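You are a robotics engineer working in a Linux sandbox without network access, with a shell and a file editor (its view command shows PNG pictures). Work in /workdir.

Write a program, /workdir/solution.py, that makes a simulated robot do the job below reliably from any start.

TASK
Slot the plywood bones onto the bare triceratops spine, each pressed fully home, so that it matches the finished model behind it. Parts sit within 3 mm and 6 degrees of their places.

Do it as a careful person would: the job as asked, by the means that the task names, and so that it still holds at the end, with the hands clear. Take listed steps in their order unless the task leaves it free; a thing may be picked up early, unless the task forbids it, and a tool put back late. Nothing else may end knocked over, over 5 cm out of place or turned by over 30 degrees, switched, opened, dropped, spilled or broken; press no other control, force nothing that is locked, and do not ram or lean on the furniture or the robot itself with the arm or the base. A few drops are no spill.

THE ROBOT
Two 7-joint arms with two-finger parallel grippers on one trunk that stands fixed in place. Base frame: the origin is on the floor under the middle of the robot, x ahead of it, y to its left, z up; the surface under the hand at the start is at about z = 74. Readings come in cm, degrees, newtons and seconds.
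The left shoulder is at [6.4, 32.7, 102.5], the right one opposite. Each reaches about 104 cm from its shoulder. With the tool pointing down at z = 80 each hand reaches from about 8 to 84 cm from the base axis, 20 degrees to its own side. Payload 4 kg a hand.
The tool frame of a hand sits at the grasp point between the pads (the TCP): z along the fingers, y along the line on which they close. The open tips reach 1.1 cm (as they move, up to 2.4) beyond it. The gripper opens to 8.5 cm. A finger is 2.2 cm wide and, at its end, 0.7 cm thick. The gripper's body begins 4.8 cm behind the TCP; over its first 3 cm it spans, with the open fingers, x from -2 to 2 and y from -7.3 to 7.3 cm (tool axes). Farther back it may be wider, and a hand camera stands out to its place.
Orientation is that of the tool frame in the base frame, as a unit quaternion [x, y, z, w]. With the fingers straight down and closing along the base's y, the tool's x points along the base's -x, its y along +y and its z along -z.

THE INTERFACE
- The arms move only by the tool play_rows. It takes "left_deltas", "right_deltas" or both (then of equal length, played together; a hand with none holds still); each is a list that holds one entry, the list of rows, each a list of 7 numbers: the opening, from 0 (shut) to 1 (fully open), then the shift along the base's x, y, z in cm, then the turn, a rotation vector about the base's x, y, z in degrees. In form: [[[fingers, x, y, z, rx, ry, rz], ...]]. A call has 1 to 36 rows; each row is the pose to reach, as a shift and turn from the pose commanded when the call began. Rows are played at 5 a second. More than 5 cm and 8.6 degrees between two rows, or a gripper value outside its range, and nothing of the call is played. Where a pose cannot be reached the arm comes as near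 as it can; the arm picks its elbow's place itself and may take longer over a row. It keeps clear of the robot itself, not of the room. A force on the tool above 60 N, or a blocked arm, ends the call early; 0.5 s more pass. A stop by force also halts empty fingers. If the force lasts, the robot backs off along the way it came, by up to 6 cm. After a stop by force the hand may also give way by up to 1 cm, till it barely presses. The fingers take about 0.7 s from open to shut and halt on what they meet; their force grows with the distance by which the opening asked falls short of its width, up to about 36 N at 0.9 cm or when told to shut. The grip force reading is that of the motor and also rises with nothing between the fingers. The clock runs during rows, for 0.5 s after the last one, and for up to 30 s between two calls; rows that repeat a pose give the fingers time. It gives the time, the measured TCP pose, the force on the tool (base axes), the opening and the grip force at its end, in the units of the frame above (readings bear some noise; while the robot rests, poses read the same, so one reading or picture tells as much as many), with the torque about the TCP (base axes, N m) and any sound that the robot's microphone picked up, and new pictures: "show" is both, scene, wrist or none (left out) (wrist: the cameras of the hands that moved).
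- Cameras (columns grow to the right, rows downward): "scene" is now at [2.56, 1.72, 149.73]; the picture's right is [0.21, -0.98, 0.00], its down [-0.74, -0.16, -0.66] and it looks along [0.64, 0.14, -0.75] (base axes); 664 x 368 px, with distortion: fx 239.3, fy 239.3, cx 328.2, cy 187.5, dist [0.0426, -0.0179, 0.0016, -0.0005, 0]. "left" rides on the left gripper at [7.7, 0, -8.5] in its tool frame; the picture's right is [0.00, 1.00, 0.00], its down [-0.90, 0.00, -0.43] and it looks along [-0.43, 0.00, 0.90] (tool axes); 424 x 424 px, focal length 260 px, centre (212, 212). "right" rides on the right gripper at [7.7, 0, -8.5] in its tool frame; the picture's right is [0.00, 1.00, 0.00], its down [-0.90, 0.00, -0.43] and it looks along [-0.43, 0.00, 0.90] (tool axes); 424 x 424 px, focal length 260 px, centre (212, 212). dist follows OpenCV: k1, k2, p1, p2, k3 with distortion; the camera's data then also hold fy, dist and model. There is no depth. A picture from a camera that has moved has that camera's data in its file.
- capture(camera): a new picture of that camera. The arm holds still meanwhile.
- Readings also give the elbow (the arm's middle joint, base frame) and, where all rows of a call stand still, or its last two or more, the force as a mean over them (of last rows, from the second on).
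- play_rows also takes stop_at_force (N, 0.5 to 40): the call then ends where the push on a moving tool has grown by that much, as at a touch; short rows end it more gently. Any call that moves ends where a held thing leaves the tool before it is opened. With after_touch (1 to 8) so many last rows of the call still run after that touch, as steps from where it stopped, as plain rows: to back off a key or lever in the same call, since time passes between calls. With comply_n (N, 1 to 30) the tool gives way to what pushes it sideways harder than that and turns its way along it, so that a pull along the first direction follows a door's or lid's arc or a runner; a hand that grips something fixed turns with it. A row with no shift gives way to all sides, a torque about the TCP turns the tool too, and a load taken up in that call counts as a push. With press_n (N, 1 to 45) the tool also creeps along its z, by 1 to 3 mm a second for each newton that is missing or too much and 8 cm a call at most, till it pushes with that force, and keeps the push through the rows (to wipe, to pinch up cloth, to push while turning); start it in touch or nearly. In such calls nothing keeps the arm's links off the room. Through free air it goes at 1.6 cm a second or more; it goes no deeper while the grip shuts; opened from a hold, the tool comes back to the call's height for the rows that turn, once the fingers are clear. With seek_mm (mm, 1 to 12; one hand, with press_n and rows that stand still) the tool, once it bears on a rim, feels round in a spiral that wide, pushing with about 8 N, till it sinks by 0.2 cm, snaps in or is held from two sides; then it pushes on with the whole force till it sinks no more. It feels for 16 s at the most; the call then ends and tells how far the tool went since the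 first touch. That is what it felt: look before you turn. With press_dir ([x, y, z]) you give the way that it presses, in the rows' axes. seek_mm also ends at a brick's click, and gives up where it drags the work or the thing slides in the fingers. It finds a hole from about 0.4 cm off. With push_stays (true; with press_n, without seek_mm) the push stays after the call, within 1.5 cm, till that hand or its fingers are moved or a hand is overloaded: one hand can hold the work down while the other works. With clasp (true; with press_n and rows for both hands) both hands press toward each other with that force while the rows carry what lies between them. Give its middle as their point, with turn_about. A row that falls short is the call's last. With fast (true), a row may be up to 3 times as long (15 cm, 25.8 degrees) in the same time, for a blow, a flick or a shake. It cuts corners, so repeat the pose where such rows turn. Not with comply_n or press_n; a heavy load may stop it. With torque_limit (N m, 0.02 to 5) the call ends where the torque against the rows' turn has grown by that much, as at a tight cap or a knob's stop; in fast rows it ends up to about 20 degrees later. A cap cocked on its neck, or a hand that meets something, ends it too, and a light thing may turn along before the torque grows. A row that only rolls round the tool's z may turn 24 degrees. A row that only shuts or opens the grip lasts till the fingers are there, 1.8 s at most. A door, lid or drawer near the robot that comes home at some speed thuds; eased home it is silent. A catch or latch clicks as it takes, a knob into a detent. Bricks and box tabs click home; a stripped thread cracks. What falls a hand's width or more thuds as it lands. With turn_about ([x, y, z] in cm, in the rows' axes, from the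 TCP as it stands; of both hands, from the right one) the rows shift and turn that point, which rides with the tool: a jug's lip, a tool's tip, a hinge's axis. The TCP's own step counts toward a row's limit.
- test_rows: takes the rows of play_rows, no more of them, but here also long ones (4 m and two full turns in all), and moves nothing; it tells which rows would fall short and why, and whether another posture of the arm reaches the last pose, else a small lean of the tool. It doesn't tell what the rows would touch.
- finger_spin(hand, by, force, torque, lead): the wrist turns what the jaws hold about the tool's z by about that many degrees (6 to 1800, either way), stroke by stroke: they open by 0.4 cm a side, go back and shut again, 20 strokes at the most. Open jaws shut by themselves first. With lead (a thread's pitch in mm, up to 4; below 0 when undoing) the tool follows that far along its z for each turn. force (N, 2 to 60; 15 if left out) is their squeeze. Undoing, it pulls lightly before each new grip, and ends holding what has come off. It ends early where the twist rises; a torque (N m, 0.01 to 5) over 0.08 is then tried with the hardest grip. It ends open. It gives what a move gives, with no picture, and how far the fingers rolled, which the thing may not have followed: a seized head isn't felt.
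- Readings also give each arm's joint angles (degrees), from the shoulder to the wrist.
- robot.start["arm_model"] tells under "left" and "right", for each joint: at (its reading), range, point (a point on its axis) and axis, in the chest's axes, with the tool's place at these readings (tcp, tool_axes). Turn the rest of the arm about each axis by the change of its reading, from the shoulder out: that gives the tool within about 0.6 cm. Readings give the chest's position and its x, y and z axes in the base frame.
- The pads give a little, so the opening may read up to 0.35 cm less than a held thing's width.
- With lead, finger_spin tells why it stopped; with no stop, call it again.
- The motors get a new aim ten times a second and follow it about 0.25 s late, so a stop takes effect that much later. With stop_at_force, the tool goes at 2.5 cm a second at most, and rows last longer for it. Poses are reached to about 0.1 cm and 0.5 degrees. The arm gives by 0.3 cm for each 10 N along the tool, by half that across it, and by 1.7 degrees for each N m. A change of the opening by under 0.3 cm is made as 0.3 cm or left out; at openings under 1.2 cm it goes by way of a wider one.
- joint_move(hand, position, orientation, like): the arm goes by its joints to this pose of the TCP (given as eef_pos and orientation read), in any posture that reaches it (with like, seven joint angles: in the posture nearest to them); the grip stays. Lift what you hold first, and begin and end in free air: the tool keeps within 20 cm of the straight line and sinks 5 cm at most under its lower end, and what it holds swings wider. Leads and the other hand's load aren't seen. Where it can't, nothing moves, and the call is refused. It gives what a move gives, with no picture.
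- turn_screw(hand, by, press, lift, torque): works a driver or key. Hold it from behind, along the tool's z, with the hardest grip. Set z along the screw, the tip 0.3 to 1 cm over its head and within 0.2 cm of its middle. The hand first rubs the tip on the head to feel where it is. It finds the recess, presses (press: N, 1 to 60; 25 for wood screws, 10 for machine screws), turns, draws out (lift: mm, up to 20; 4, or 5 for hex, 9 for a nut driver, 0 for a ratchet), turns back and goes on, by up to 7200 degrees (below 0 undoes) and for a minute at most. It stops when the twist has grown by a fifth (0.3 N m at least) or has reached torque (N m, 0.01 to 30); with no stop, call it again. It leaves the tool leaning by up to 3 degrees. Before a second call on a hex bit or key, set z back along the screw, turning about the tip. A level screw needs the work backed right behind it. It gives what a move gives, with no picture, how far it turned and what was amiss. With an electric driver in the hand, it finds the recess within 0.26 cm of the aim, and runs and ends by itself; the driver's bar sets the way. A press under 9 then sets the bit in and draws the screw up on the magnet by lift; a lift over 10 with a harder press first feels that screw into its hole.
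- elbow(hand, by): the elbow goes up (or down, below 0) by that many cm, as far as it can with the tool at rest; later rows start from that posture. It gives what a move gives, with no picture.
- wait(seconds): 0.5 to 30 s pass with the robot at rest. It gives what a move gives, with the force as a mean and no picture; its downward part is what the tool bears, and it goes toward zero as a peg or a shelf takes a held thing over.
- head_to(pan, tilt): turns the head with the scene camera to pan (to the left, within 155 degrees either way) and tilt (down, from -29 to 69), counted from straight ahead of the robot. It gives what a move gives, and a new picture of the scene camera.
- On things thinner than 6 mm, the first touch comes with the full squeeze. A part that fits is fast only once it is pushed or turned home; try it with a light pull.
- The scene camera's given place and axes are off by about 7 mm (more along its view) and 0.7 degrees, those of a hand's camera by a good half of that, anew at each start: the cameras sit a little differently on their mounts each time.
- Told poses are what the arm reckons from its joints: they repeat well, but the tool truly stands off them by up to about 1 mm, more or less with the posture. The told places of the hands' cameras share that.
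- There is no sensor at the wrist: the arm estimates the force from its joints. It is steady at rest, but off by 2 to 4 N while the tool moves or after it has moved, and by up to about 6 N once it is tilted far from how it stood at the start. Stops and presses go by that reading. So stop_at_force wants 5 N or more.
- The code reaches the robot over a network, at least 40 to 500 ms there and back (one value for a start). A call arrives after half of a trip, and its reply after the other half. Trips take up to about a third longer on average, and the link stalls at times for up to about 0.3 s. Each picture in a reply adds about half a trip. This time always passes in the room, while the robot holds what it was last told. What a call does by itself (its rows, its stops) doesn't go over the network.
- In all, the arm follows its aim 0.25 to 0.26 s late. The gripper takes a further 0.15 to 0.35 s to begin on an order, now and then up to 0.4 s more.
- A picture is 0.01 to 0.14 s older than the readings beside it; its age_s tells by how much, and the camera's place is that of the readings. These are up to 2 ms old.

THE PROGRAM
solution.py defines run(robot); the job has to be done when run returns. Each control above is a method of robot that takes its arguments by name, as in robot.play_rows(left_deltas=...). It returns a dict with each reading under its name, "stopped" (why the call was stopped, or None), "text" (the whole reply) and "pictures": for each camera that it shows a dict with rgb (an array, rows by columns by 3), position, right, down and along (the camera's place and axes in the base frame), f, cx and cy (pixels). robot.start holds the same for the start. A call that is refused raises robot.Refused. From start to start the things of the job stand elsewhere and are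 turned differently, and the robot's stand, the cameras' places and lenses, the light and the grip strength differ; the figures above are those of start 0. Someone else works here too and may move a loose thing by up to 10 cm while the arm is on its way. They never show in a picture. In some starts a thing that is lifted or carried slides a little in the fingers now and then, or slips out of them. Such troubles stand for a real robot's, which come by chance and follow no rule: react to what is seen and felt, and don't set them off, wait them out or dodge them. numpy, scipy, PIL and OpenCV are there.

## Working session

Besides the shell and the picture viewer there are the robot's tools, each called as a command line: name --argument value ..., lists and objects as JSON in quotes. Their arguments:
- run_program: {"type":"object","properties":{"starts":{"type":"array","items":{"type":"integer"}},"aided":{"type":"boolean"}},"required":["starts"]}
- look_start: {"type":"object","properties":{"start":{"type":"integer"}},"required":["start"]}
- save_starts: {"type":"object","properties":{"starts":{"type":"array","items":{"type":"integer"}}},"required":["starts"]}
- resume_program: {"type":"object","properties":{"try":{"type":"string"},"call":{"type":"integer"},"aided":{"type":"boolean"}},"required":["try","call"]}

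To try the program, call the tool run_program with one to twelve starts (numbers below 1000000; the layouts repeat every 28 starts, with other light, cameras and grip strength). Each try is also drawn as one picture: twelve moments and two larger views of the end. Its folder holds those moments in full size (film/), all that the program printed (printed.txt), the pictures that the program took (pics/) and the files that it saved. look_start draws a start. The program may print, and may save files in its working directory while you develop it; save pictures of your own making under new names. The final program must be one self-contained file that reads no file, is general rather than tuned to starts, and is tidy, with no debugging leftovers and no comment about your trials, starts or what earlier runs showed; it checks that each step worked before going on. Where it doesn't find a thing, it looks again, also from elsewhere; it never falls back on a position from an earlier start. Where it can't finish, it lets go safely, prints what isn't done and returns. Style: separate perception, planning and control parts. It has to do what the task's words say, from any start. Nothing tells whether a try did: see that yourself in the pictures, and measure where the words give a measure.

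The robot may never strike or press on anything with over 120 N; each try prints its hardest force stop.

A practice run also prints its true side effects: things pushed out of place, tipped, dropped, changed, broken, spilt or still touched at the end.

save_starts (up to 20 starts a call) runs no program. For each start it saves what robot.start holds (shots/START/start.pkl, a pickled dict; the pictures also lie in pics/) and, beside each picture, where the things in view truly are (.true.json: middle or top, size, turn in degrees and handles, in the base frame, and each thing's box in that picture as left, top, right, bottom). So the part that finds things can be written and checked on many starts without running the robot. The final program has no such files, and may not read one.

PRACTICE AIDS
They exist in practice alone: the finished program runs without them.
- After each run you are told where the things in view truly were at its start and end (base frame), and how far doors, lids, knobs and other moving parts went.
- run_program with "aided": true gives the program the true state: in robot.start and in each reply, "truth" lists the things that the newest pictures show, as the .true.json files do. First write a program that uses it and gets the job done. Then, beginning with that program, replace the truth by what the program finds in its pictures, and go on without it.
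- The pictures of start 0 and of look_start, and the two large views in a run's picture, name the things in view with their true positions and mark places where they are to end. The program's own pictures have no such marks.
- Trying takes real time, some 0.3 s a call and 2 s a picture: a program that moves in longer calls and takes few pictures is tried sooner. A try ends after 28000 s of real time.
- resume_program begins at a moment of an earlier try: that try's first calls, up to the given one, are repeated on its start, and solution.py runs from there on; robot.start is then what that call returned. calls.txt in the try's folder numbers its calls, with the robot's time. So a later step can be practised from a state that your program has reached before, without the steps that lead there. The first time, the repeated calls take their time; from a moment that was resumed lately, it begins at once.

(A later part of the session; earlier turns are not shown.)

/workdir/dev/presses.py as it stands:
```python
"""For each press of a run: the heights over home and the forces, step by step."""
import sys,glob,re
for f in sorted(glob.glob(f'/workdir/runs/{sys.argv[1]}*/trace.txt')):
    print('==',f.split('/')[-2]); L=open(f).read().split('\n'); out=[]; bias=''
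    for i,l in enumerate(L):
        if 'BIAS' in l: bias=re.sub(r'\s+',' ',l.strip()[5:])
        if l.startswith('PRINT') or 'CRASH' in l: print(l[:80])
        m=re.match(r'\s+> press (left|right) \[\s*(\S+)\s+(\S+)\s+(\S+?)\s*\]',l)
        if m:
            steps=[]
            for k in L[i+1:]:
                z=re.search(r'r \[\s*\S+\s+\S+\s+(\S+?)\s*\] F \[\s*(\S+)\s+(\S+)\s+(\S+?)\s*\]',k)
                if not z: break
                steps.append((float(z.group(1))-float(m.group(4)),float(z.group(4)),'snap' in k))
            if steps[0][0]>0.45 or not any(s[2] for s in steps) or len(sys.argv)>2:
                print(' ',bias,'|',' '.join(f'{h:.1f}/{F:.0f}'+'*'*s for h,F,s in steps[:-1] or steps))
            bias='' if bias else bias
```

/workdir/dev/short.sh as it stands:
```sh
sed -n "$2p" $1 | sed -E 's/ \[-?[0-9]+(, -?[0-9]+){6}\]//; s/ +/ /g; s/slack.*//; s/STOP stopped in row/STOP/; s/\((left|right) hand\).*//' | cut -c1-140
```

```bash
cd /workdir && cat src/50_control.py
```

```text
# ======================================================================================
# Control: moving an arm, gripping and pressing
# ======================================================================================

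MOST_ROWS = 36
TOUCH = 8
MOUTH_PUSH, HOME_PUSH = 14, 47
MOUTH_HEIGHT = 1.5
EDGE_SQUEEZE = 0.5
MOST_TWIST = 45


class Rig:
    """The robot, its latest readings, and whether a snap has been heard since that was last cleared."""

    def __init__(self, robot):
        self.robot, self.reading, self.snapped = robot, dict(robot.start), False

    def call(self, name, **arguments):
        try:
            reply = getattr(self.robot, name)(**arguments)
        except self.robot.Refused as refusal:
            raise Trouble(f"{name} was refused: {refusal}") from refusal
        self.reading.update(reply)
        self.snapped = self.snapped or "snap" in reply["text"]
        return reply


class Arm:
    """One arm. aim is the pose that it was last told, link is where its tool is, and width is that of what it holds."""

    def __init__(self, rig, hand):
        self.rig, self.hand, self.found = rig, hand, True
        self.model = ArmModel(rig.robot.start, hand)
        self.bias, self.gap, self.width = np.zeros(3), FULL_GAP, 0.0
        self.aim = self.tool
        self.link, self.mount = Link(self.aim), Link()
        self.camera = camera_on_tool(self.aim, camera_pose(rig.robot.start["pictures"][hand]))
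        self.calibrated = False

    def read(self, name):
        return np.array(self.rig.reading[f"{self.hand}_{name}"], float)

    @property
    def tool(self):
        return pose(self.read("eef_pos") + self.bias, Rotation.from_quat(self.read("orientation")).as_matrix())

    @property
    def shape(self):
        return hand_shape(self.width or self.gap)

    @property
    def holding(self):
        return self.read("finger_gap") > self.gap + PLY / 3 and self.read("grasp_force") > 10

    @property
    def twisted(self):
        """Whether the first and third joints have wound up against each other."""
        return abs(self.read("joint angles")[2]) > MOST_TWIST

    def check_hold(self):
        if self.width and not self.holding:
            self.aim = self.tool
            raise Trouble(f"the piece slipped out of the {self.hand} hand")
        if self.width:
            self.width = float(self.read("finger_gap"))

    def picture(self):
        """A picture from the hand's camera, whose told place also gives the tool's pose more finely."""
        picture = self.rig.call("capture", camera=self.hand)["pictures"][self.hand]
        self.check_hold()
        self.link.pose = camera_pose(picture) @ inverse(self.camera)
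        self.bias += 0.4 * (self.link.pose[:3, 3] - self.tool[:3, 3])
        step = 0.35 * deviation(self.aim, self.link.pose)
        self.aim = self.aim @ pose(step[:3], turn(step[3:]))
        return picture

    def play(self, poses, **options):
        """Plays the poses as rows. Tells whether all of them ran."""
        while poses:
            turns = [turn_vector(tool[:3, :3] @ self.aim[:3, :3].T) for tool in poses[:MOST_ROWS]]
            turns = list(itertools.takewhile(lambda vector: np.linalg.norm(vector) < 150, turns))
            rows = [np.r_[self.gap / FULL_GAP, tool[:3, 3] - self.aim[:3, 3], vector].tolist()
                    for tool, vector in zip(poses, turns)]
            reply = self.rig.call("play_rows", **{f"{self.hand}_deltas": [rows]}, **options)
            self.link.pose = self.tool
            self.aim, poses = self.tool if reply["stopped"] else poses[len(rows) - 1], poses[len(rows):]
            self.check_hold()
            if reply["stopped"]:
                return False
        return True

    def follow(self, legs, stride=4.0, **options):
        """Follows paths one after another, pausing at the corners. Tells whether it arrived."""
        poses = []
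        for leg in legs:
            poses += thinned(poses[-1] if poses else self.aim, leg, stride) + leg[-1:]
        self.play(poses + poses[-1:], **options)
        if poses and np.any(np.array(separation(self.tool, poses[-1])) > (0.4, 2.0)):
            self.aim = self.tool
            return False
        return True

    def line(self, *goals):
        """Straight paths through these poses."""
        return [line_path(self.model, start, goal, np.zeros(3)) for start, goal in zip((self.aim, *goals), goals)]

    def feel(self, legs, force=TOUCH):
        """Follows paths slowly, stopping at a touch. Tells whether it arrived."""
        return self.follow(legs, 0.8, stop_at_force=force)

    def open(self, gap):
        self.gap, self.width = min(gap, FULL_GAP), 0.0
        self.play([self.aim] * 2)

    def grasp(self, width=PLY):
        """Shuts the fingers. Tells whether they hold something of about that width.

        Edges are then squeezed only lightly, so that the jaws do not snap shut on a piece that slips.
        """
        self.open(0)
        if self.holding and -0.25 * width - 0.1 < self.read("finger_gap") - width < 0.1 * width + 0.2:
            self.width = float(self.read("finger_gap"))
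        if self.width > 3 * PLY:
            self.gap = self.width - EDGE_SQUEEZE
        return self.width > 0

    def unwind(self):
        """Goes by the joints to the parking pose and posture. Tells whether it could."""
        park = self.model.park
        try:
            self.rig.call("joint_move", hand=self.hand, position=park[:3, 3].tolist(), like=list(PARK_POSTURE),
                          orientation=Rotation.from_matrix(park[:3, :3]).as_quat().tolist())
        except Trouble:
            return False
        self.aim = self.link.pose = self.tool
        self.check_hold()
        return True

    def raise_elbow(self):
        """Brings the elbow back up if it has swung aside."""
        sunk = self.model.elbow(self.aim)[2] - self.read("elbow")[2]
        if sunk > 6:
            self.rig.call("elbow", hand=self.hand, by=float(sunk - 1))
            self.link.pose = self.tool
            self.check_hold()

    def press(self, home):
        """Goes down to a pose and pushes harder and harder, giving way sideways, until something snaps.

        At the slot's mouth it pushes only gently. Tells whether it got near that pose and came to bear there.
        """
        idle, bore = self.read("contact_force"), False
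        self.follow(self.line(shifted(home, UP * (self.aim[2, 3] - home[2, 3])), home), 0.3, stop_at_force=TOUCH)
        for _ in range(14):
            force, height = self.read("contact_force") - idle, self.tool[2, 3] - home[2, 3]
            inside, step = height < 0.5, np.r_[np.clip(0.03 * force[:2], -0.2, 0.2), -0.5]
            bore = bore or (inside and force[2] > TOUCH)
            if (self.rig.snapped or force[2] > (HOME_PUSH if inside else MOUTH_PUSH) or not -0.5 < height < MOUTH_HEIGHT
                    or not self.play([shifted(self.aim, step * share) for share in (0.5, 1)])):
                break
        self.relax()
        return bore

    def relax(self):
        """Takes the push off without moving what is held."""
        self.play(self.line(self.tool)[0])
```

```bash
cd /workdir && sed -n 1,320p src/60_job.py
```

```text
# ======================================================================================
# The job
# ======================================================================================

CUBE = np.array(list(itertools.product((-1, 1), repeat=3)))
ATTEMPTS = 9
LIKELY, PLAUSIBLE = 0.45, 0.25
# How far along and across the spine a piece is aimed beside its slot, from one attempt to the next.
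NUDGES = 0.11 * np.array([(0, 0), (1, 1), (-1, -1), (1, -1), (-1, 1), (2, 0), (-2, 0), (0, 2), (0, -2)])


class Step:
    """A seat, the piece that is to fill it, and the tool poses that have been tried on that while it lay loose."""

    def __init__(self, kind, seat):
        self.kind, self.seat = kind, seat
        self.piece, self.failed = None, []
        self.snapped = self.done = False


class Job:
    def __init__(self, robot):
        self.rig, self.world = Rig(robot), World()
        self.arms = [Arm(self.rig, hand) for hand in HANDS]
        self.steps = []

    def partner(self, arm):
        return self.arms[1 - self.arms.index(arm)]

    # ---- getting about

    def travel(self, arm, goal):
        """Takes a hand over everything to a pose, or to the ceiling over it.

        The other hand, if empty, first makes way where it would be met or hemmed in.
        """
        other = self.partner(arm)
        legs = route(self.world, arm, arm.aim, goal)
        if not other.width:
            retreat = route(self.world, other, other.aim, other.model.park)
            if min(arm_gap(arm.model, legs, other.model.spheres(other.aim)),
                   arm_gap(other.model, retreat, arm.model.spheres(raised(self.world, arm, goal)))) < ARM_CLEARANCE:
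                other.follow(retreat)
        if not arm.follow(legs, 3.0 if arm.width else 4.5):
            raise Trouble(f"the {arm.hand} arm did not get to its goal")
        arm.raise_elbow()

    def park(self, arm):
        self.travel(arm, arm.model.park)
        if arm.twisted:
            arm.unwind()

    def straighten(self, arm):
        """Parks an arm in the posture that the plans count on, whatever its posture is now."""
        rise = arm.model.park[2, 3] - arm.aim[2, 3]
        if rise > 1:
            arm.follow(arm.line(shifted(arm.aim, UP * rise)))
        if not arm.unwind():
            self.travel(arm, arm.model.park)
            arm.unwind()

    def untwist(self):
        for arm in self.arms:
            if arm.twisted:
                self.straighten(arm)

    def withdraw(self, arm):
        """Rises straight, and then on to the ceiling."""
        clear = shifted(arm.aim, UP * LOW_HOVER)
        arm.follow(arm.line(clear) + route(self.world, arm, clear, clear), 2.0)

    def get_clear(self, arm):
        """Feels a hand's way up to the ceiling, backing off from what it meets."""
        for attempt in range(4):
            if arm.feel(route(self.world, arm, arm.aim, arm.aim)):
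                return
            arm.feel(arm.line(arm.aim @ pose((0, 0, -3))), 2 * TOUCH)

    # ---- looking

    def look(self, arm):
        view, other = View(arm.picture(), arm.mount), self.partner(arm)
        own = arm.shape
        view.hide(transform(arm.link.pose, own.corners[:own.seen_by_own_camera]), 4 if arm.calibrated else 14)
        view.hide(transform(other.link.pose, other.shape.corners), 3)
        centres, radii = other.model.spheres(other.link.pose)
        view.hide(centres[:13, None] + 0.8 * radii[:13, None, None] * CUBE, 0)
        return view

    def look_at(self, arm, target, preference, distances):
        """A view of a point from a viewpoint of that kind, or None."""
        arm.gap = FULL_GAP
        tool = vantage(self.world, arm, target, distances, preference)
        if tool is None:
            return None
        self.travel(arm, tool)
        return self.look(arm)

    def overview(self):
        """Finds the boards that are not known, with the head camera."""
        for pan, tilt, least in ((0, 50, 0.1), (15, 42, 0.1), (-15, 42, 0.1), (0, 46, -0.2)):
            picture = self.rig.call("head_to", pan=pan, tilt=tilt)["pictures"]["scene"]
            survey(self.world, View(picture, Link()), least)
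            if all(board.found for board in self.world.boards):
                return
        raise Trouble("not found: " + ", ".join(board.name for board in self.world.boards if not board.found))

    def visit(self, arm, board, preference, distances=(30, 35, 40)):
        """Looks at a board and measures it. Returns the view, or None."""
        target = board.link.pose[:3, 3] + UP * (3 if board in self.world.holders else 7)
        view = self.look_at(arm, target, preference, distances)
        return view if view and locate(self.world, board, view, ARM_PLAY if arm.calibrated else MOUNT_PLAY) else None

    def find(self, arm, board):
        """Looks for a board from several sides, and then over the whole table."""
        board.not_at, may_be_upset = [], board in self.world.holders and board.measured
        for attempt in range(5):
            if attempt:
                for each in self.arms:
                    self.park(each)
                board.found = False
                board.not_at.append(board.link.pose)
                self.overview()
            for upset, roll in [(False, -60), (False, 60)] + [(True, 60), (True, -60)] * may_be_upset:
                board.upset = upset
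                if self.visit(arm, board, from_above(arm.model, roll), (34, 40)):
                    return
        raise Trouble(f"the {board.name} is not to be seen")

    def prepare(self, arm):
        """Measures how a hand's camera sits on its mount."""
        spine = self.world.spine
        for attempt in range(3):
            holder = min(self.world.holders, key=lambda board: np.linalg.norm(board.link.pose[:3, 3] - arm.model.shoulder))
            sightings = []
            for board, roll in ((holder, -70), (holder, 70), (spine, 20), (spine, None)):
                preference = facing(spine.link.pose[:3, 1], 40) if roll is None else from_above(arm.model, roll)
                view = self.visit(arm, board, preference)
                if view:
                    sightings.append((view, board, board.link.pose))
                elif roll is not None:
                    self.find(arm, board)
            if len(sightings) >= 3 and calibrate(self.world, arm.mount, sightings):
                arm.calibrated = True
                return
        raise Trouble(f"the {arm.hand} camera's pictures do not agree")

    def read_model(self):
        """The order of the ribs on the finished model, from tail to head."""
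        model, totals = self.world.model, {}
        for arm, elevation in itertools.product(self.arms[::-1], (24, 36)):
            view = self.visit(arm, model, facing(model.link.pose[:3, 1], elevation), (30, 36, 42, 50))
            if view:
                for ribs, evidence in rib_evidence(self.world, view).items():
                    totals[ribs] = totals.get(ribs, 0) + evidence
                best, second = sorted(totals, key=totals.get)[:-3:-1]
                self.world.dress_model(best)
                if totals[best] - totals[second] > 12:
                    return best
        if not totals:
            model.found = False
            model.not_at.append(model.link.pose)
            raise Trouble("the finished model is not to be seen")
        return best

    # ---- taking a piece from its holder

    def sight(self, arm, board, tool):
        """Looks at a board from over a pose of the tool. Tells whether it still stands where it was."""
        was, arm.gap = board.link.pose, FULL_GAP
        self.travel(arm, shifted(tool, UP * 12))
        if not locate(self.world, board, self.look(arm), ARM_PLAY):
            self.find(arm, board)
        distance, angle = separation(was, board.link.pose)
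        return distance < 1 and angle < 4

    def pinch(self, arm, tool):
        """Comes down from above and shuts the fingers there. Tells whether they hold plywood."""
        arm.open(PICK_GAP)
        if arm.feel(descent(self.world, arm, tool)) and arm.grasp():
            return True
        arm.open(PICK_GAP)
        self.withdraw(arm)
        return False

    def slide(self, board, goal, arm, handle):
        """Slides a board along the table, by something that stands on it."""
        move = inverse(board.origin) @ goal
        if self.sight(arm, board, board.link.pose @ handle) and self.pinch(arm, board.link.pose @ handle):
            origin = board.slid_from = board.origin
            arm.feel(arm.line(shifted(origin @ move @ handle, UP * 0.1)), 25)
            arm.relax()
            arm.open(PICK_GAP)
            board.link.pose = arm.tool @ inverse(handle)
            self.withdraw(arm)
            self.sight(arm, board, arm.aim @ pose((0, 0, 9)))
            board.slid_from = origin

    def make_room(self):
        """Slides boards a little nearer where the steps ahead are out of easy reach."""
        for attempt in range(3):
            slide = plan_slide(self.world, self.arms, [(step.kind, step.seat) for step in self.steps if not step.piece])
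            if slide is None:
                return
            self.slide(*slide)

    def take(self, step):
        """Lifts a piece for a step just clear of its holder."""
        self.untwist()
        for attempt in range(4):
            plan = plan_step(self.world, self.arms, step.kind, step.seat)
            if plan is None or plan.cost > 2 * AWKWARD:
                self.make_room()
                plan = plan_step(self.world, self.arms, step.kind, step.seat)
            if plan is None:
                step.piece = stock(self.world, step.kind)[0]
                return step.piece.pass_to(self.world.table)
            arm, piece = plan.arm, plan.piece
            if self.sight(arm, piece.carrier, piece.pose @ plan.grasp):
                break
        else:
            raise Trouble("its holder does not stay in one place")
        step.piece = piece
        if not self.pinch(arm, piece.pose @ plan.grasp):
            piece.pass_to(self.world.nowhere)
            raise Trouble("the fingers did not find it in its holder")
        piece.put(arm, inverse(plan.grasp))
        piece.seat = plan.seat
        arm.follow(arm.line(shifted(arm.aim, UP * (HOLDER_DEPTH + 0.4))), 0.8)

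    # ---- getting back a piece that is loose

    def observe(self, piece, target, preference, distances):
        """A list with a clue to a lost piece, if either hand can get such a view of the target."""
        for arm in sorted(self.arms, key=lambda arm: np.linalg.norm(target - arm.model.shoulder)):
            self.park(self.partner(arm))
            view = self.look_at(arm, target, preference, distances)
            if view:
                for board in [*self.world.holders, self.world.spine]:
                    if np.linalg.norm((board.link.pose[:3, 3] - target)[:2]) < 22 and view.shows(board.link.pose[:3, 3]):
                        locate(self.world, board, view, ARM_PLAY)
                view.slack.pose = np.eye(4)
                return [Clue(self.world, view, piece)]
        return []

    def examine(self, step, clues, place, lost_at):
        """Adds views of a place from more and more sides. Tells whether they show the lost piece."""
        piece, heading = step.piece, bearing(place)
        usual = [self.world.spine.link.pose @ step.seat, piece.first_place.pose]
        for sides in ((-55, 55), (0, 140), (-140, None)):
            for side in sides:
                preference = (facing(unit(piece.pose[:3, 1] * (1, 1, 0)), 40) if side is None
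                              else along(turn(UP * (heading + side)) @ turn((0, 55, 0))[:, 0]))
                clues += self.observe(piece, place, preference, (27, 31, 36))
            rating = locate_stray(self.world, piece, clues, lost_at, usual)
            if rating > LIKELY and sum(clue.view.shows(piece.middle) for clue in clues) > 2:
                return True
            if rating > PLAUSIBLE:
                place = piece.middle
            elif sides[0] == 0:
                break
        return rating > FAIR

    def search(self, step):
        """Looks for a lost piece under where it was last, and then all over the table."""
        piece, was = step.piece, step.piece.pose
        lost_at, clues, examined = np.r_[piece.middle[:2], TABLE_HEIGHT + 3], [], []
        spots = lattice((38, -45, TABLE_HEIGHT), (90, 45, TABLE_HEIGHT), 30).reshape(-1, 3)
        boards = [board.link.pose[:3, 3] + 2 * UP for board in [*self.world.holders, self.world.spine]]
        for spot in [lost_at] + sorted(spots, key=lambda spot: np.linalg.norm(spot - lost_at)):
            clues += self.observe(piece, spot, along(-UP), (42, 36))
            places = itertools.chain(likely_places(self.world, clues, lost_at) if clues else [], [lost_at], boards)
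            fresh = (place for place in places if all(np.linalg.norm((place - old)[:2]) > 7 for old in examined))
            place = next(fresh, None)
            if place is not None:
                examined.append(place)
                if self.examine(step, clues, place, lost_at):
                    return piece.pass_to(self.world.table)
        piece.link.pose = was
        raise Stuck("it is lost")

    def poise(self, plan):
        """Brings the shut fingers to just over a piece. Tells whether they got there."""
        arm, over = plan.arm, shifted(plan.tool, UP)
        self.travel(arm, shifted(over, plan.entry))
        arm.open(0)
        return arm.feel(descent(self.world, arm, shifted(over, plan.entry))) and arm.feel(arm.line(over))

    def draw_out(self, step):
        """Slides a loose piece into the open under a fingertip."""
        piece = step.piece
        plan = plan_drag(self.world, self.arms, piece, step.failed)
        if plan is None:
            raise Stuck("it lies where the fingers cannot get at it")
        arm = plan.arm
        step.failed.append(inverse(piece.pose) @ plan.tool)
        self.park(self.partner(arm))
        piece.pass_to(self.world.nowhere)
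        if self.poise(plan):
            arm.feel(arm.line(shifted(plan.tool, -0.4 * UP)), 0.75 * TOUCH)
            pressed = shifted(arm.tool, -0.45 * UP)
            arm.feel(arm.line(pressed, shifted(pressed, plan.leave)), 2.5 * TOUCH)
            piece.link.pose = shifted(piece.link.pose, (arm.tool - pressed)[:3, 3] * (1, 1, 0))
            arm.feel(arm.line(shifted(arm.tool, UP), shifted(arm.tool, UP + plan.entry)), 2 * TOUCH)

    def pick_up(self, step):
        """Takes hold of a loose piece, and lifts it clear unless it stands in its slot."""
        piece, step.snapped = step.piece, False
        plan = plan_pickup(self.world, self.arms, piece, step.seat, step.failed)
        if plan is None:
            if not any(seating_grasps(self.world, arm, piece, step.seat) for arm in self.arms):
                raise Stuck("no hand can get at its seat")
            self.draw_out(step)
            raise Trouble("it lay where it could not be gripped")
        arm, outside, slot = plan.arm, shifted(plan.tool, plan.entry), in_slot(self.world, piece, step.seat)
        step.failed.append(plan.grasp.tool)
        self.park(self.partner(arm))
        self.travel(arm, outside)
        arm.open(plan.grasp.gap)
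        if arm.feel(descent(self.world, arm, outside)) and arm.feel(arm.line(plan.tool)) and arm.grasp(plan.grasp.width):
```

```bash
cd /workdir && sed -n 320,600p src/60_job.py
```

```text
        if arm.feel(descent(self.world, arm, outside)) and arm.feel(arm.line(plan.tool)) and arm.grasp(plan.grasp.width):
            piece.put(arm, inverse(plan.grasp.tool))
            piece.seat, freed = slot, shifted(plan.tool, plan.leave)
            if self.can_seat(piece) or arm.feel(arm.line(freed) + route(self.world, arm, freed, freed), 1.5 * TOUCH):
                step.failed.pop()
                return
            arm.feel(arm.line(*[freed] * bool(arm.aim[2, 3] > freed[2, 3]), plan.tool), 2 * TOUCH)
        piece.pass_to(self.world.nowhere)
        arm.open(plan.grasp.gap)
        if arm.aim[2, 3] < outside[2, 3]:
            arm.feel(arm.line(outside), 2 * TOUCH)
        raise Trouble("it could not be picked up")

    def set_down(self, piece):
        """Lays a held piece on the table."""
        arm = piece.carrier
        tool = free_place(self.world, arm, piece)
        self.travel(arm, tool)
        arm.feel(descent(self.world, arm, tool))
        arm.open(arm.width + 4)
        piece.pass_to(self.world.nowhere)
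        self.get_clear(arm)

    # ---- changing the grasp

    def can_seat(self, piece):
        return (piece.seat is not None
                and seat_cost(self.world, piece.carrier, piece, held_grasp(piece), piece.seat) < np.inf)

    def hand_over(self, piece, grasp, frame):
        """Brings a held piece to a pose, where the other hand takes it with that grasp."""
        giver, taker = piece.carrier, self.partner(piece.carrier)
        self.park(taker)
        self.travel(giver, frame @ inverse(piece.link.pose))
        taker.open(grasp.gap)
        views = [self.look(giver)]
        for tool in stand_offs(taker, piece, grasp):
            self.travel(taker, tool)
            views.append(self.look(taker))
        if not gauge_held(self.world, piece, views, held_grasp(piece).width == PLY):
            self.park(taker)
            self.set_down(piece)
            raise Trouble("it is not to be seen how it lies in the hand")
        held, tool = held_grasp(piece), piece.pose @ grasp.tool
        if not hands_fit(held, grasp, 0.25) or taker.model.strain(tool) == np.inf:
            return
        leaver = taker
        if (taker.follow(taker.line(tool @ pose((0, 0, -5.5))), 2.0) and taker.feel(taker.line(tool))
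                and taker.grasp(grasp.width)):
            leaver, piece.seat = giver, None
            piece.put(taker, inverse(grasp.tool))
        leaver.open((held if leaver is giver else grasp).gap)
        leaver.follow(leaver.line(leaver.aim @ pose((0, 0, -6)), leaver.aim @ pose((0, 0, -STAND_OFF))), 1.5)
        self.park(leaver)
        if leaver is taker:
            raise Trouble("the other hand could not take it over")

    def regrasp(self, step):
        """Passes a piece from hand to hand until it is held in a way that suits its seat."""
        piece = step.piece
        relay = Relay(self.world, self.arms, piece, step.seat)
        for attempt in range(5):
            cost, grasp, frame = relay.plan(piece.carrier, held_grasp(piece))
            if grasp is None:
                break
            self.hand_over(piece, grasp, frame)
        cost, piece.seat = best_seat(self.world, piece.carrier, piece, held_grasp(piece), step.seat)
        if cost == np.inf:
            self.set_down(piece)
            raise Trouble("it cannot be seated the way it is held")

    # ---- putting it on the spine

    def carrier_of(self, kind):
        """The mounted bone that a leg of that kind hangs on, or None."""
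        return next((step.piece for step in self.steps if step.done and step.kind == CARRIERS[kind][0]), None)

    def home(self, piece):
        """The tool's pose when the piece that it holds is home."""
        seat = piece.seat
        if piece.kind in CARRIERS:
            bone = self.carrier_of(piece.kind)
            seat = bone.link.pose @ inverse(bone.seat) @ seat
        return self.world.spine.link.pose @ seat @ inverse(piece.link.pose)

    def watch(self, arm, piece):
        """Brings the other hand to where it sees the held piece over its place."""
        other, home = self.partner(arm), self.home(piece)
        seated = home @ piece.link.pose
        target = transform(seated, slot_end(piece.kind)) + UP * 2.5
        obstacles = [arm.model.spheres(tool) for tool in (arm.aim, home)]
        other.gap = FULL_GAP
        for attempt in range(2):
            for preference, distances in ((facing(seated[:3, 1], 28), (26, 31, 36)), (anywhere, (30, 38, 46))):
                tool = vantage(self.world, other, target, distances, preference, obstacles)
                if tool is not None:
                    return self.travel(other, tool)
            self.park(other)
        raise Trouble("there is no view of its place")

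    def measure(self, arm, piece):
        """Measures the held piece and the spine. A piece whose pose in the hand is not to be seen is laid down."""
        other = self.partner(arm)
        views = self.look(arm), self.look(other)
        if piece.kind == "frill" and in_slot(self.world, piece, piece.seat) is None:
            gauge_spin(self.world, piece, *views)
        rating = gauge(self.world, piece, *views)
        if rating < SURE and any(locate(self.world, self.world.spine, view, ARM_PLAY) for view in views[::-1]):
            rating = gauge(self.world, piece, *views)
            if not rating and not gauge_held(self.world, piece, views, True):
                self.park(other)
                self.set_down(piece)
        elif not rating:
            self.park(arm)
            self.find(other, self.world.spine)
        if not rating:
            raise Trouble("it and its place are not both to be seen")

    def hover(self, arm, piece):
        """Lowers a held piece to just over its slot."""
        aside = np.zeros(3)
        if piece.kind in CARRIERS:
            aside = -0.6 * np.sign(SLOT_ENDS[piece.kind][0]) * self.world.spine.link.pose[:3, 0]
        for attempt in range(4):
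            was = self.home(piece)
            self.travel(arm, shifted(was, aside))
            self.watch(arm, piece)
            self.measure(arm, piece)
            if not self.can_seat(piece):
                raise Trouble("the grasp does not suit its seat")
            if np.all(np.array(separation(was, self.home(piece))) < (2, 20)):
                break
        if not arm.feel(descent(self.world, arm, shifted(self.home(piece), aside + UP * LOW_HOVER))):
            raise Trouble("it met something on its way down")

    def press(self, step, arm, home):
        """Presses a piece down and notes whether it snaps. Tells whether it went into its slot."""
        self.rig.snapped = False
        try:
            return arm.press(home)
        finally:
            step.snapped = step.snapped or self.rig.snapped

    def insert(self, step):
        """Feeds a piece from over its slot into it and presses it home. One that will not go in is laid down."""
        piece, arm = step.piece, step.piece.carrier
        for nudge in NUDGES:
            for look in range(3):
                was = self.home(piece)
                self.measure(arm, piece)
                change = separation(was, self.home(piece))[0]
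                if change < 0.35:
                    break
                if change > 2:
                    raise Trouble("it is no longer over its slot")
                arm.feel(arm.line(shifted(self.home(piece), UP * LOW_HOVER)))
            home = shifted(self.home(piece), self.world.spine.link.pose[:3, :2] @ nudge)
            if self.press(step, arm, home) or step.snapped:
                return
            arm.follow(arm.line(shifted(arm.tool, UP * (home[2, 3] + LOW_HOVER - arm.tool[2, 3]))), 0.8)
        self.set_down(piece)
        raise Trouble("it does not go into its slot")

    def sits_home(self, arm, piece, tolerance):
        """Takes a hand away from a piece. Tells whether the other hand's camera shows that in its seat."""
        other = self.partner(arm)
        self.withdraw(arm)
        seen = gauge_seated(self.world, piece, self.look(other))
        if not seen:
            self.park(arm)
            view = self.look_at(other, piece.middle, facing(piece.pose[:3, 1], 38), (26, 31, 36))
            seen = view and gauge_seated(self.world, piece, view)
        return seen and np.all(np.array(separation(piece.link.pose, piece.seat)) < tolerance)

    def release(self, step):
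        """Lets go of a piece in its slot, presses on its top unless it has snapped, and checks that it is home."""
        piece, arm = step.piece, step.piece.carrier
        arm.open(RELEASE_GAP)
        piece.put(self.world.spine, piece.seat)
        if not step.snapped and self.sits_home(arm, piece, (0.6, 7)):
            plan = plan_push(self.world, arm, piece)
            if plan and self.poise(plan):
                self.press(step, arm, plan.tool)
        if not step.snapped:
            raise Trouble("it has not snapped home")
        if not self.sits_home(arm, piece, (0.2, 4)):
            raise Trouble("it is not seen to be home")

    # ---- the whole

    def advance(self, step):
        """Carries a step on from wherever its piece is."""
        if step.piece is None:
            self.take(step)
        piece = step.piece
        if piece.carrier in (self.world.nowhere, self.world.spine):
            piece.pass_to(self.world.nowhere)
            self.search(step)
        if piece.carrier is self.world.table:
            piece.seat = in_slot(self.world, piece, step.seat)
            if step.snapped and piece.seat is not None:
                step.done = True
                return piece.put(self.world.spine, piece.seat)
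            self.pick_up(step)
        if not self.can_seat(piece):
            self.regrasp(step)
        if in_slot(self.world, piece, step.seat) is None:
            self.hover(piece.carrier, piece)
        else:
            self.watch(piece.carrier, piece)
        self.insert(step)
        self.release(step)
        step.done = True

    def recover(self):
        """After trouble: notes what the hands no longer hold, and gets them clear of things."""
        for arm in self.arms:
            arm.aim = arm.link.pose = arm.tool
            if not (arm.holding and self.world.on(arm)):
                for piece in self.world.on(arm):
                    piece.pass_to(self.world.nowhere)
                if arm.gap <= arm.width:
                    arm.open(max(arm.width, PLY) + PICK_GAP - PLY)
        for arm in self.arms:
            self.get_clear(arm)
        self.untwist()

    def persist(self, name, action, attempts):
        """Tries an action again and again. Tells whether it worked."""
        for attempt in range(attempts):
            try:
                if attempt:
                    self.recover()
                action()
                return True
            except Exception as trouble:
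                print(f"{name}: {trouble}")
                if isinstance(trouble, Stuck):
                    break
        return False

    def get_ready(self):
        for arm in self.arms:
            self.straighten(arm)
        self.overview()
        for arm in self.arms:
            if not arm.calibrated:
                self.prepare(arm)
        self.steps = [Step(kind, seat) for kind, seat in seats(self.read_model())]
        self.make_room()

    def empty_hands(self):
        self.recover()
        for arm in self.arms:
            for piece in self.world.on(arm):
                self.set_down(piece)
        for arm in self.arms:
            self.straighten(arm)

    def is_due(self, step, last_round):
        """A leg waits for the bone that it hangs on, and the frill for the forelegs, whose way it bars."""
        if step.done or step.kind in CARRIERS and not self.carrier_of(step.kind):
            return False
        return step.kind != "frill" or last_round or all(leg.done for leg in self.steps if leg.kind == "foreleg")

    def run(self):
        if not self.persist("getting ready", self.get_ready, 4):
            print("Not done: no piece has been put on the spine.")
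        for last_round, step in itertools.product((False, False, True), self.steps):
            action = functools.partial(self.advance, step)
            if self.is_due(step, last_round) and not self.persist(step.kind, action, ATTEMPTS):
                self.persist("letting go", self.empty_hands, 3)
        self.persist("parking", lambda: [self.park(arm) for arm in self.arms], 3)
        for step in self.steps:
            if not step.done:
                print(f"Not done: a {step.kind} is not on the spine.")


def run(robot):
    Job(robot).run()
```

```bash
cd /workdir && ls runs/046_start236 && grep -n -E "PRINT|DROP|CRASH" runs/046_start236/trace.txt | head -60; python3 dev/presses.py runs/046_start236 | head -80
```

```text
calls.txt
cases.pkl
film
film.png
lines.txt
log.pkl
pics
printed.txt
solution.py
trace.txt
290:    DROP
295:PRINT hind leg: the piece slipped out of the right hand
439:    DROP
444:PRINT foreleg: the piece slipped out of the right hand
579:    DROP
584:PRINT foreleg: the piece slipped out of the right hand
851:PRINT foreleg: it does not go into its slot
904:PRINT foreleg: the piece slipped out of the right hand
1029:    DROP
1034:PRINT middle rib: the piece slipped out of the left hand
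1160:    DROP
1165:PRINT long rib: the piece slipped out of the left hand
1466:PRINT done 10 CPU 377 calls 537 t 1530.7
```

```bash
cd /workdir && sh dev/short.sh runs/046_start236/trace.txt 579,960 | cut -c1-210 | grep -v "^ *$" | head -260
```

```text
 DROP
 #218 t578 r 7r [ 60.84 -35.36 98.83] F [ 0.9 -1. -2. ] gap 1.67 heard: thud
 #219 t580 r 3r [ 60.84 -35.36 98.82] F [ 0.9 -1. -1.9] gap 0.0 
 TROUBLE the piece slipped out of the right hand
 TROUBLE the piece slipped out of the right hand
PRINT foreleg: the piece slipped out of the right hand
> recover 
 #220 t581 r 2r [ 60.84 -35.36 98.82] F [ 0.9 -1. -1.9] gap 2.0 
 > get_clear left
 > get_clear right
 > untwist 
> advance foreleg
 > search foreleg
 > observe foreleg 
 #221 t583 l 3r [ 35.36 52.11 104.93] F [ 0.5 1.6 -1.3] gap 1.47 
 #222 t584 r 6r [ 60.64 -36.79 108.2 ] F [ 0.1 -1.4 -1.6] gap 8.51 
 #223 capture {'camera': 'right'}
 > locate leg holder 
 fit [0.86 0.86] 
 leg holder [ 62.28 -29.9 74. ] -77.5 ERR [-0.02 0. ] 0.5
 > examine foreleg 
 > observe foreleg 
 #224 t588 r 8r [ 61.13 -25.41 95.28] F [-1.4 -1.1 0.1] gap 8.51 
 #225 capture {'camera': 'right'}
 > locate leg holder 
 fit [0.78 0.77] 
 leg holder [ 62.35 -29.9 74.01] -77.5 ERR [0.05 0. ] 0.5
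 > observe foreleg 
 #226 t594 r 20r [ 56.04 -33.08 95.32] F [-1.3 -1.9 -1.7] gap 8.51 
 #227 t597 r 16r [ 52.63 -38.32 95.32] F [ 0.4 -0.8 -2.6] gap 8.51 
 #228 capture {'camera': 'right'}
 > locate leg holder 
 fit [0.75 0.75] 
 leg holder [ 62.27 -29.86 74. ] -77.4 ERR [-0.03 0.04] 0.6
 > locate_stray foreleg 
 stray 0.47 [ 60.09 -31.74 77.14] normal [-0.97 -0.23 -0.01] ERR [ 0.09 -0.04 0.04] tilt 86/63
 = 0.4663072861772351 cpu 5.6
 = True cpu 7.4
 = None cpu 8.3
 > pick_up foreleg
 > plan_pickup foreleg [ 5.1 -3.5 2.9] 
 right cost 3.5 face w0.6 wk0.0 at [-1.1 0. 8.98] fwd [ 0.98 0. -0.17] dir [ 0.03 -0.09 -1. ] in [-0.09 0.23 2.49] out [0. 0. 0.]
 = cpu 8.2
 #229 t615 r 11r [ 58.94 -27.29 93.89] F [-0.5 -1.2 0.3] gap 8.51 
 #230 t617 r 2r [ 58.94 -27.29 93.9 ] F [-0.5 -1.2 0.3] gap 2.05 
 #231 t623 r 22r [ 58.91 -27.33 81.04] F [-0.9 0.1 0.3] gap 2.05 
 #232 t625 r 6r [ 58.99 -27.55 78.54] F [ 0. -0.3 -0.6] gap 2.05 
 #233 t627 r 2r [ 59. -27.54 78.56] F [ 0.2 -0.3 -0.4] gap 0.59 
 #234 t635 r 27r [ 59.03 -27.53 95.57] F [ 0. -1.7 -1.7] gap 0.59 
 holds foreleg right tilt 80 tool in piece [-1.1 0. 8.98] pad 3.5
 = None cpu 8.3
 > regrasp foreleg
 relay 3.3 face w0.6 wk0.0 at [1.77 0. 0.86] fwd [-0.87 0. 0.5 ] [-0.16 0.98 -0.06] [-0.16 -0.98 -0.06]
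 > hand_over foreleg [ 50.5 1.4 102.6]
 #235 t647 r 22r [42.89 -2.72 99.92] F [-1.5 -1.4 2.8] gap 0.59 
 #236 t648 l 2r [ 35.37 52.08 104.95] F [ 1.2 -0.3 -2.6] gap 2.0 
 #237 capture {'camera': 'right'}
 #238 t651 l 12r [ 47.02 12.5 113.25] F [ 1.9 0.4 -5.2] gap 2.0 
 #239 capture {'camera': 'left'}
 #240 t654 l 8r [ 51.44 16.58 102.9 ] F [ 2.3 0.1 -4.4] gap 2.0 
 #241 capture {'camera': 'left'}
 > gauge_held foreleg True
 fit [0.58] 
 in hand [ 0.21 0.03 -0.04 -0.11 -3.26 -0.03] ERR [ 0.15 -0.09 -0.05] tilt 108/105
 #242 t656 l 7r [ 49.69 8.3 102.25] F [ 3.4 -0.2 -5.1] gap 2.0 
 #243 t660 l 15r [ 49.07 2.88 102.03] F [ 1. -1.2 -5.4] gap 2.0 
 #244 t661 l 2r [ 49.06 2.88 102.07] F [ 0.4 -1.1 -4.1] gap 0.59 
 #245 t663 r 2r [42.88 -2.72 99.88] F [ 0.8 -1.3 2.6] gap 2.0 
 #246 t666 r 15r [ 45.11 -16.49 100.69] F [0.6 1. 1.6] gap 2.0 
 #247 t670 r 17r [ 35.31 -52.03 104.98] F [-0.1 -1.7 -1.2] gap 2.0 
 relay 1.5 face w0.6 wk0.0 at [1.06 0. 8.01] fwd [ 0. 0. -1.] [-0.25 -0.87 -0.43] [-0.25 0.87 -0.43]
 > hand_over foreleg [44.3 3.1 98. ]
 #248 t676 l 28r [45.25 3.34 99.68] F [ 1.7 1.1 -2.9] gap 0.59 
 #249 t677 r 2r [ 35.3 -52.05 104.98] F [-0.1 -1.8 -0.9] gap 2.0 
 #250 capture {'camera': 'left'}
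 #251 t682 r 17r [ 39.36 -11.82 112.08] F [1.2 0.6 0. ] gap 2.0 
 #252 capture {'camera': 'right'}
 #253 t684 r 8r [ 50.18 -15.42 108.35] F [-1.2 -1.3 3.5] gap 2.0 
 #254 capture {'camera': 'right'}
 > gauge_held foreleg True
 fit [0.41 0.41 0.09 0.09 0.11 0.24 0.25 0.04] 
 in hand [-0.51 0. -0.13 0.13 5.79 0.02] ERR [ 0.02 0.09 -0.15] tilt 60/81
 = 0.4121867019510986 cpu 4.5
 #255 t691 r 9r [ 48.33 -7.3 105.22] F [ 0.8 -1.2 1.9] gap 2.0 
 #256 t694 r 15r [ 46.75 -2.86 102.32] F [ 0.4 -1. 2.1] gap 2.0 
 #257 t696 r 2r [ 46.74 -2.86 102.34] F [-0.1 -0.9 2.6] gap 0.55 
 #258 t697 l 2r [45.26 3.34 99.67] F [ 0.7 0.3 -3.1] gap 2.0 
 #259 t701 l 15r [ 48.76 15.45 105.73] F [ 0.6 -0.7 -3.9] gap 2.0 
 #260 t705 l 16r [ 35.29 52.13 104.99] F [ 2.4 0. -1. ] gap 2.0 
 = None cpu 4.6
 relay 0.0 None
 = None cpu 12.1
 > hover right foreleg
 #261 t710 r 21r [43.71 -0.8 99.99] F [ 0.5 -0.6 -1.6] gap 0.55 
 #262 t711 r 4r [43.36 -0.55 99.49] F [ 0. -1.7 -0.8] gap 0.55 
 > watch right foreleg
 #263 t715 l 18r [41.26 17.77 97.76] F [ 1. 1.5 -2.2] gap 8.51 
 #264 capture {'camera': 'right'}
 #265 capture {'camera': 'left'}
 > gauge foreleg 
 fit [0.5] 
 spine [51.2 2.06 74.01] -135.2 ERR [-0. -0.14] -0.2
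 grip [-0.19 0.03 -0.19 -0.15 0.21 -0.05] mounted [-0. 0. -0.1] [-0.1 0. 0. ]
 piece off seat [ 0.45 -0.04 14.41 -0.33 0.01 -0.3 ]
 #266 t723 r 20r [43.22 -0.76 88.1 ] F [-1.9 -2.7 5.5] gap 0.59 
 > insert foreleg
 #267 capture {'camera': 'right'}
 #268 capture {'camera': 'left'}
 > gauge foreleg 
 fit [0.51] 
 spine [51.19 2.03 74.05] -135.2 ERR [-0.01 -0.17] -0.2
 grip [-0.14 0.03 -0.3 -0.16 -0.38 -0.04] mounted [-0. 0. -0.1] [ 0. -0.2 0.1]
 piece off seat [ 0.62 -0.01 2.87 -0.19 -0.35 0.16]
 > press right [43.7 -0.4 85.2]
 #269 t726 r 17r [43.27 -0.72 88.13] F [ 1.6 -0.3 0.9] gap 0.55 STOP 4 
 #270 t727 r 1r [43.27 -0.72 88.16] F [ 1.6 -0.3 0.9] gap 0.55 
 = cpu 0.0
 #271 t728 r 3r [43.28 -0.7 88.04] F [ 1.4 -0.9 0.9] gap 0.55 
 #272 capture {'camera': 'right'}
 #273 capture {'camera': 'left'}
 > gauge foreleg 
 fit [0.48 0.46 0.39 0.29 0.33 0.25 0.26 0.26] 
 spine [51.2 2.04 74.05] -135.3 ERR [-0. -0.16] -0.3
 grip [-0.02 0.03 -0.34 -0.16 -1.17 -0.04] mounted [-0. 0. -0.1] [-0. -0.2 0.1]
 piece off seat [ 0.57 -0.01 2.74 -0.19 -1.7 0.15]
 = 0.4809845997605573 cpu 11.1
 > locate spine 
 fit [0.55 0.55 0.23] 
 spine [51.23 2.07 74.01] -135.2 ERR [ 0.03 -0.13] -0.2
 > gauge foreleg 
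 fit [0.49 0.45 0.39 0.3 0.29 0.24 0.28 0.28] 
 spine [51.2 2.04 74.05] -135.3 ERR [-0. -0.16] -0.3
 grip [ 0.01 0.03 -0.32 -0.16 -1.45 -0.03] mounted [-0. 0. -0.] [-0. -0.2 0.2]
 piece off seat [ 0.57 -0.01 2.76 -0.21 -1.99 0.14]
 = 0.48631416111968745 cpu 11.0
 > press right [43.7 -0.5 85.2]
 #274 t754 r 17r [43.3 -0.7 88.03] F [ 2.5 -0.5 -0.3] gap 0.55 STOP 5 
 #275 t755 r 1r [43.3 -0.7 88.04] F [ 2.6 -0.5 -0.5] gap 0.55 
 = cpu 0.0
 #276 t756 r 3r [43.3 -0.69 88.04] F [ 2.6 -0.5 -0.5] gap 0.55 
 #277 capture {'camera': 'right'}
 #278 capture {'camera': 'left'}
 > gauge foreleg 
 fit [0.46 0.43 0.31 0.31 0.36 0.26 0.26 0.24] 
 spine [51.21 2.04 74.04] -135.2 ERR [ 0.01 -0.16] -0.2
 grip [ 0.21 0.03 -0.37 -0.18 -2.72 -0.04] mounted [-0. 0. -0.] [ 0. -0.2 0.1]
 piece off seat [ 0.56 0. 2.74 -0.05 -2.08 0.26]
 = 0.46281841732233586 cpu 11.0
 > locate spine 
 fit [0.53 0.53 0.22] 
 spine [51.22 2.09 74.01] -135.2 ERR [ 0.02 -0.11] -0.2
 > gauge foreleg 
 fit [0.47 0.43 0.4 0.32 0.28 0.24 0.28 0.27] 
 spine [51.2 2.04 74.04] -135.2 ERR [ 0. -0.16] -0.2
 grip [ 0.26 0.03 -0.38 -0.17 -3.04 -0.04] mounted [-0. 0. -0.1] [ 0. -0.2 0.1]
 piece off seat [ 0.57 0. 2.72 -0.05 -2.4 0.25]
 = 0.4737380400260373 cpu 11.4
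 > press right [43.8 -0.2 85.2]
 #279 t782 r 18r [43.28 -0.69 88.02] F [ 1.3 -1.3 -0.9] gap 0.55 STOP 4 
 #280 t783 r 1r [43.28 -0.69 88.02] F [ 1.3 -1.3 -0.9] gap 0.55 
 = cpu 0.0
 #281 t784 r 3r [43.28 -0.69 88.03] F [ 1.3 -1.3 -1. ] gap 0.55 
 #282 capture {'camera': 'right'}
 #283 capture {'camera': 'left'}
 > gauge foreleg 
 fit [0.43 0.41 0.31 0.29 0.46 0.23 0.24 0.25] 
 spine [51.19 2.03 74.04] -135.2 ERR [-0.01 -0.17] -0.2
 grip [ 1.05 0.03 -0.34 -0.16 -8.93 -0.03] mounted [-0. -0. -0.] [-0. -0.1 0.2]
 piece off seat [ 0.62 -0.02 2.58 0.11 -7.67 0.12]
 = 0.4569815177208374 cpu 11.3
 > locate spine 
 fit [0.54 0.54 0.22] 
 spine [51.22 2.08 74.01] -135.2 ERR [ 0.02 -0.12] -0.2
 > gauge foreleg 
 fit [0.46 0.39 0.34 0.33 0.25 0.26 0.2 0.23] 
 spine [51.19 2.03 74.04] -135.2 ERR [-0.01 -0.17] -0.2
 grip [ 0.95 0.03 -0.28 -0.16 -8.74 -0.03] mounted [-0. -0. -0.] [-0. -0.1 0.2]
 piece off seat [ 0.54 -0.01 2.66 0.06 -7.49 0.12]
 = 0.4617177148350667 cpu 11.7
 > press right [43.5 -0.4 85.1]
 #284 t811 r 16r [43.26 -0.68 88. ] F [-1.6 -2.1 0. ] gap 0.55 STOP 5 
 #285 t812 r 1r [43.27 -0.66 88.02] F [-3.2 -4.5 1.4] gap 0.55 
 = cpu 0.0
 #286 t813 r 3r [43.27 -0.66 88.02] F [-3.8 -5.2 3. ] gap 0.55 
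 #287 capture {'camera': 'right'}
 #288 capture {'camera': 'left'}
 > gauge foreleg 
 fit [0.5 0.45 0.38 0.34 0.25 0.26 0.21 0.24] 
 spine [51.22 2.06 74.02] -135.3 ERR [ 0.02 -0.14] -0.3
 grip [ 1.08 0.03 -0.25 -0.16 -9.06 -0.02] mounted [-0. 0. -0.] [-0. -0.1 0.1]
 piece off seat [ 0.56 -0.03 2.89 0.18 -1.01 0.29]
 = 0.4985765027903495 cpu 11.7
 > locate spine 
 fit [0.55 0.55 0.23] 
 spine [51.25 2.07 74. ] -135.4 ERR [ 0.05 -0.13] -0.4
 > gauge foreleg 
 fit [0.5 0.45 0.34 0.32 0.22 0.26 0.2 0.22] 
 spine [51.22 2.06 74.02] -135.3 ERR [ 0.02 -0.14] -0.3
 grip [ 1.13 0.03 -0.23 -0.16 -9.49 -0.02] mounted [-0. 0. -0.] [-0. -0.1 0.1]
 piece off seat [ 0.55 -0.03 2.9 0.18 -1.45 0.3 ]
 = 0.49847634420588394 cpu 11.5
 > press right [43.9 -0.4 85. ]
 #289 t839 r 18r [43.4 -0.55 88.06] F [ 0.2 -1.2 0. ] gap 0.55 STOP 4 
 #290 t840 r 1r [43.4 -0.56 88.06] F [ 0.2 -1.1 0.1] gap 0.55 
 = cpu 0.0
 #291 t841 r 3r [43.39 -0.54 87.81] F [-0.1 -0.8 0.3] gap 0.55 
 #292 capture {'camera': 'right'}
 #293 capture {'camera': 'left'}
 > gauge foreleg 
 fit [0.51] 
 spine [51.39 2.24 74.02] -135.6 ERR [-0.01 -0.16] 0.4
 grip [ 1.29 0.03 -0.23 -0.17 -11.09 -0.02] mounted [-0. 0. -0.] [-0. -0.1 0.1]
 piece off seat [ 0.6 0.02 2.67 -0.17 -2.66 0.57]
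 > press right [43.7 -0.3 85. ]
 #294 t844 r 17r [43.41 -0.49 87.88] F [-3.8 -3.6 1.5] gap 0.55 STOP 4 
 #295 t845 r 1r [43.39 -0.49 87.87] F [-5.1 -5.7 2.1] gap 0.55 
 = cpu 0.0
 #296 t846 r 3r [43.4 -0.49 87.87] F [-5.3 -5.9 2.5] gap 0.55 
 #297 capture {'camera': 'right'}
 #298 capture {'camera': 'left'}
 > gauge foreleg 
 fit [0.5] 
 spine [51.45 2.31 74.04] -135.7 ERR [-0.05 -0.19] 0.3
 grip [ 1.4 0.03 -0.17 -0.18 -11.71 -0.02] mounted [-0. 0. -0.] [ 0.1 -0.1 -0. ]
 piece off seat [ 0.64 0.01 2.84 0.04 -1.14 0.2 ]
 > press right [44.1 0.1 85. ]
 #299 t850 r 19r [43.56 -0.32 87.86] F [-0.4 1.1 -0.4] gap 0.55 STOP 4 
 #300 t850 r 1r [43.52 -0.36 87.72] F [-0.4 0.7 -0.2] gap 0.55 
 = cpu 0.0
 #301 t852 r 3r [43.49 -0.36 87.71] F [-0.1 0.3 -0.4] gap 0.55 
 #302 capture {'camera': 'right'}
 #303 capture {'camera': 'left'}
 > gauge foreleg 
 fit [0.47 0.42 0.34 0.33 0.24 0.29 0.18 0.23] 
 spine [51.71 2.53 74.03] -136.0 ERR [ 0.01 -0.17] -0.0
 grip [ 1.47 0.03 -0.17 -0.17 -12.49 -0.01] mounted [-0. 0. -0.] [ 0. -0.1 0. ]
 piece off seat [0.75 0.01 2.75 0.31 0.52 0.27]
 = 0.4671956818959699 cpu 11.5
 > locate spine 
 fit [0.53 0.54 0.22] 
 spine [51.71 2.58 74.01] -136.1 ERR [ 0.01 -0.12] -0.1
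 > gauge foreleg 
 fit [0.48 0.41 0.32 0.34 0.23 0.29 0.21 0.23] 
 spine [51.71 2.53 74.03] -136.0 ERR [ 0.01 -0.17] -0.0
 grip [ 1.46 0.02 -0.12 -0.17 -12.6 -0.01] mounted [-0. 0. -0.] [ 0. -0.1 0. ]
 piece off seat [0.74 0.01 2.8 0.3 0.39 0.28]
 = 0.4784804661502172 cpu 11.8
 > press right [44.3 -0. 84.9]
 #304 t878 r 19r [43.54 -0.35 87.72] F [ 0.2 0.2 -0.7] gap 0.55 STOP 4 
 #305 t879 r 1r [43.5 -0.37 87.71] F [-0.2 -0.3 -0.5] gap 0.55 
 = cpu 0.0
 #306 t880 r 3r [43.47 -0.34 87.72] F [ 0. 0.5 -0.4] gap 0.55 
 #307 capture {'camera': 'right'}
 #308 capture {'camera': 'left'}
 > gauge foreleg 
 fit [0.5] 
 spine [51.73 2.56 74.03] -136.0 ERR [ 0.03 -0.14] -0.0
 grip [ 1.47 0.02 -0.07 -0.18 -12.79 -0. ] mounted [-0. 0. -0.] [ 0.1 -0.1 0. ]
 piece off seat [ 0.78 0. 2.86 0.42 0.59 -0.44]
 > press right [44. 0.3 84.8]
```

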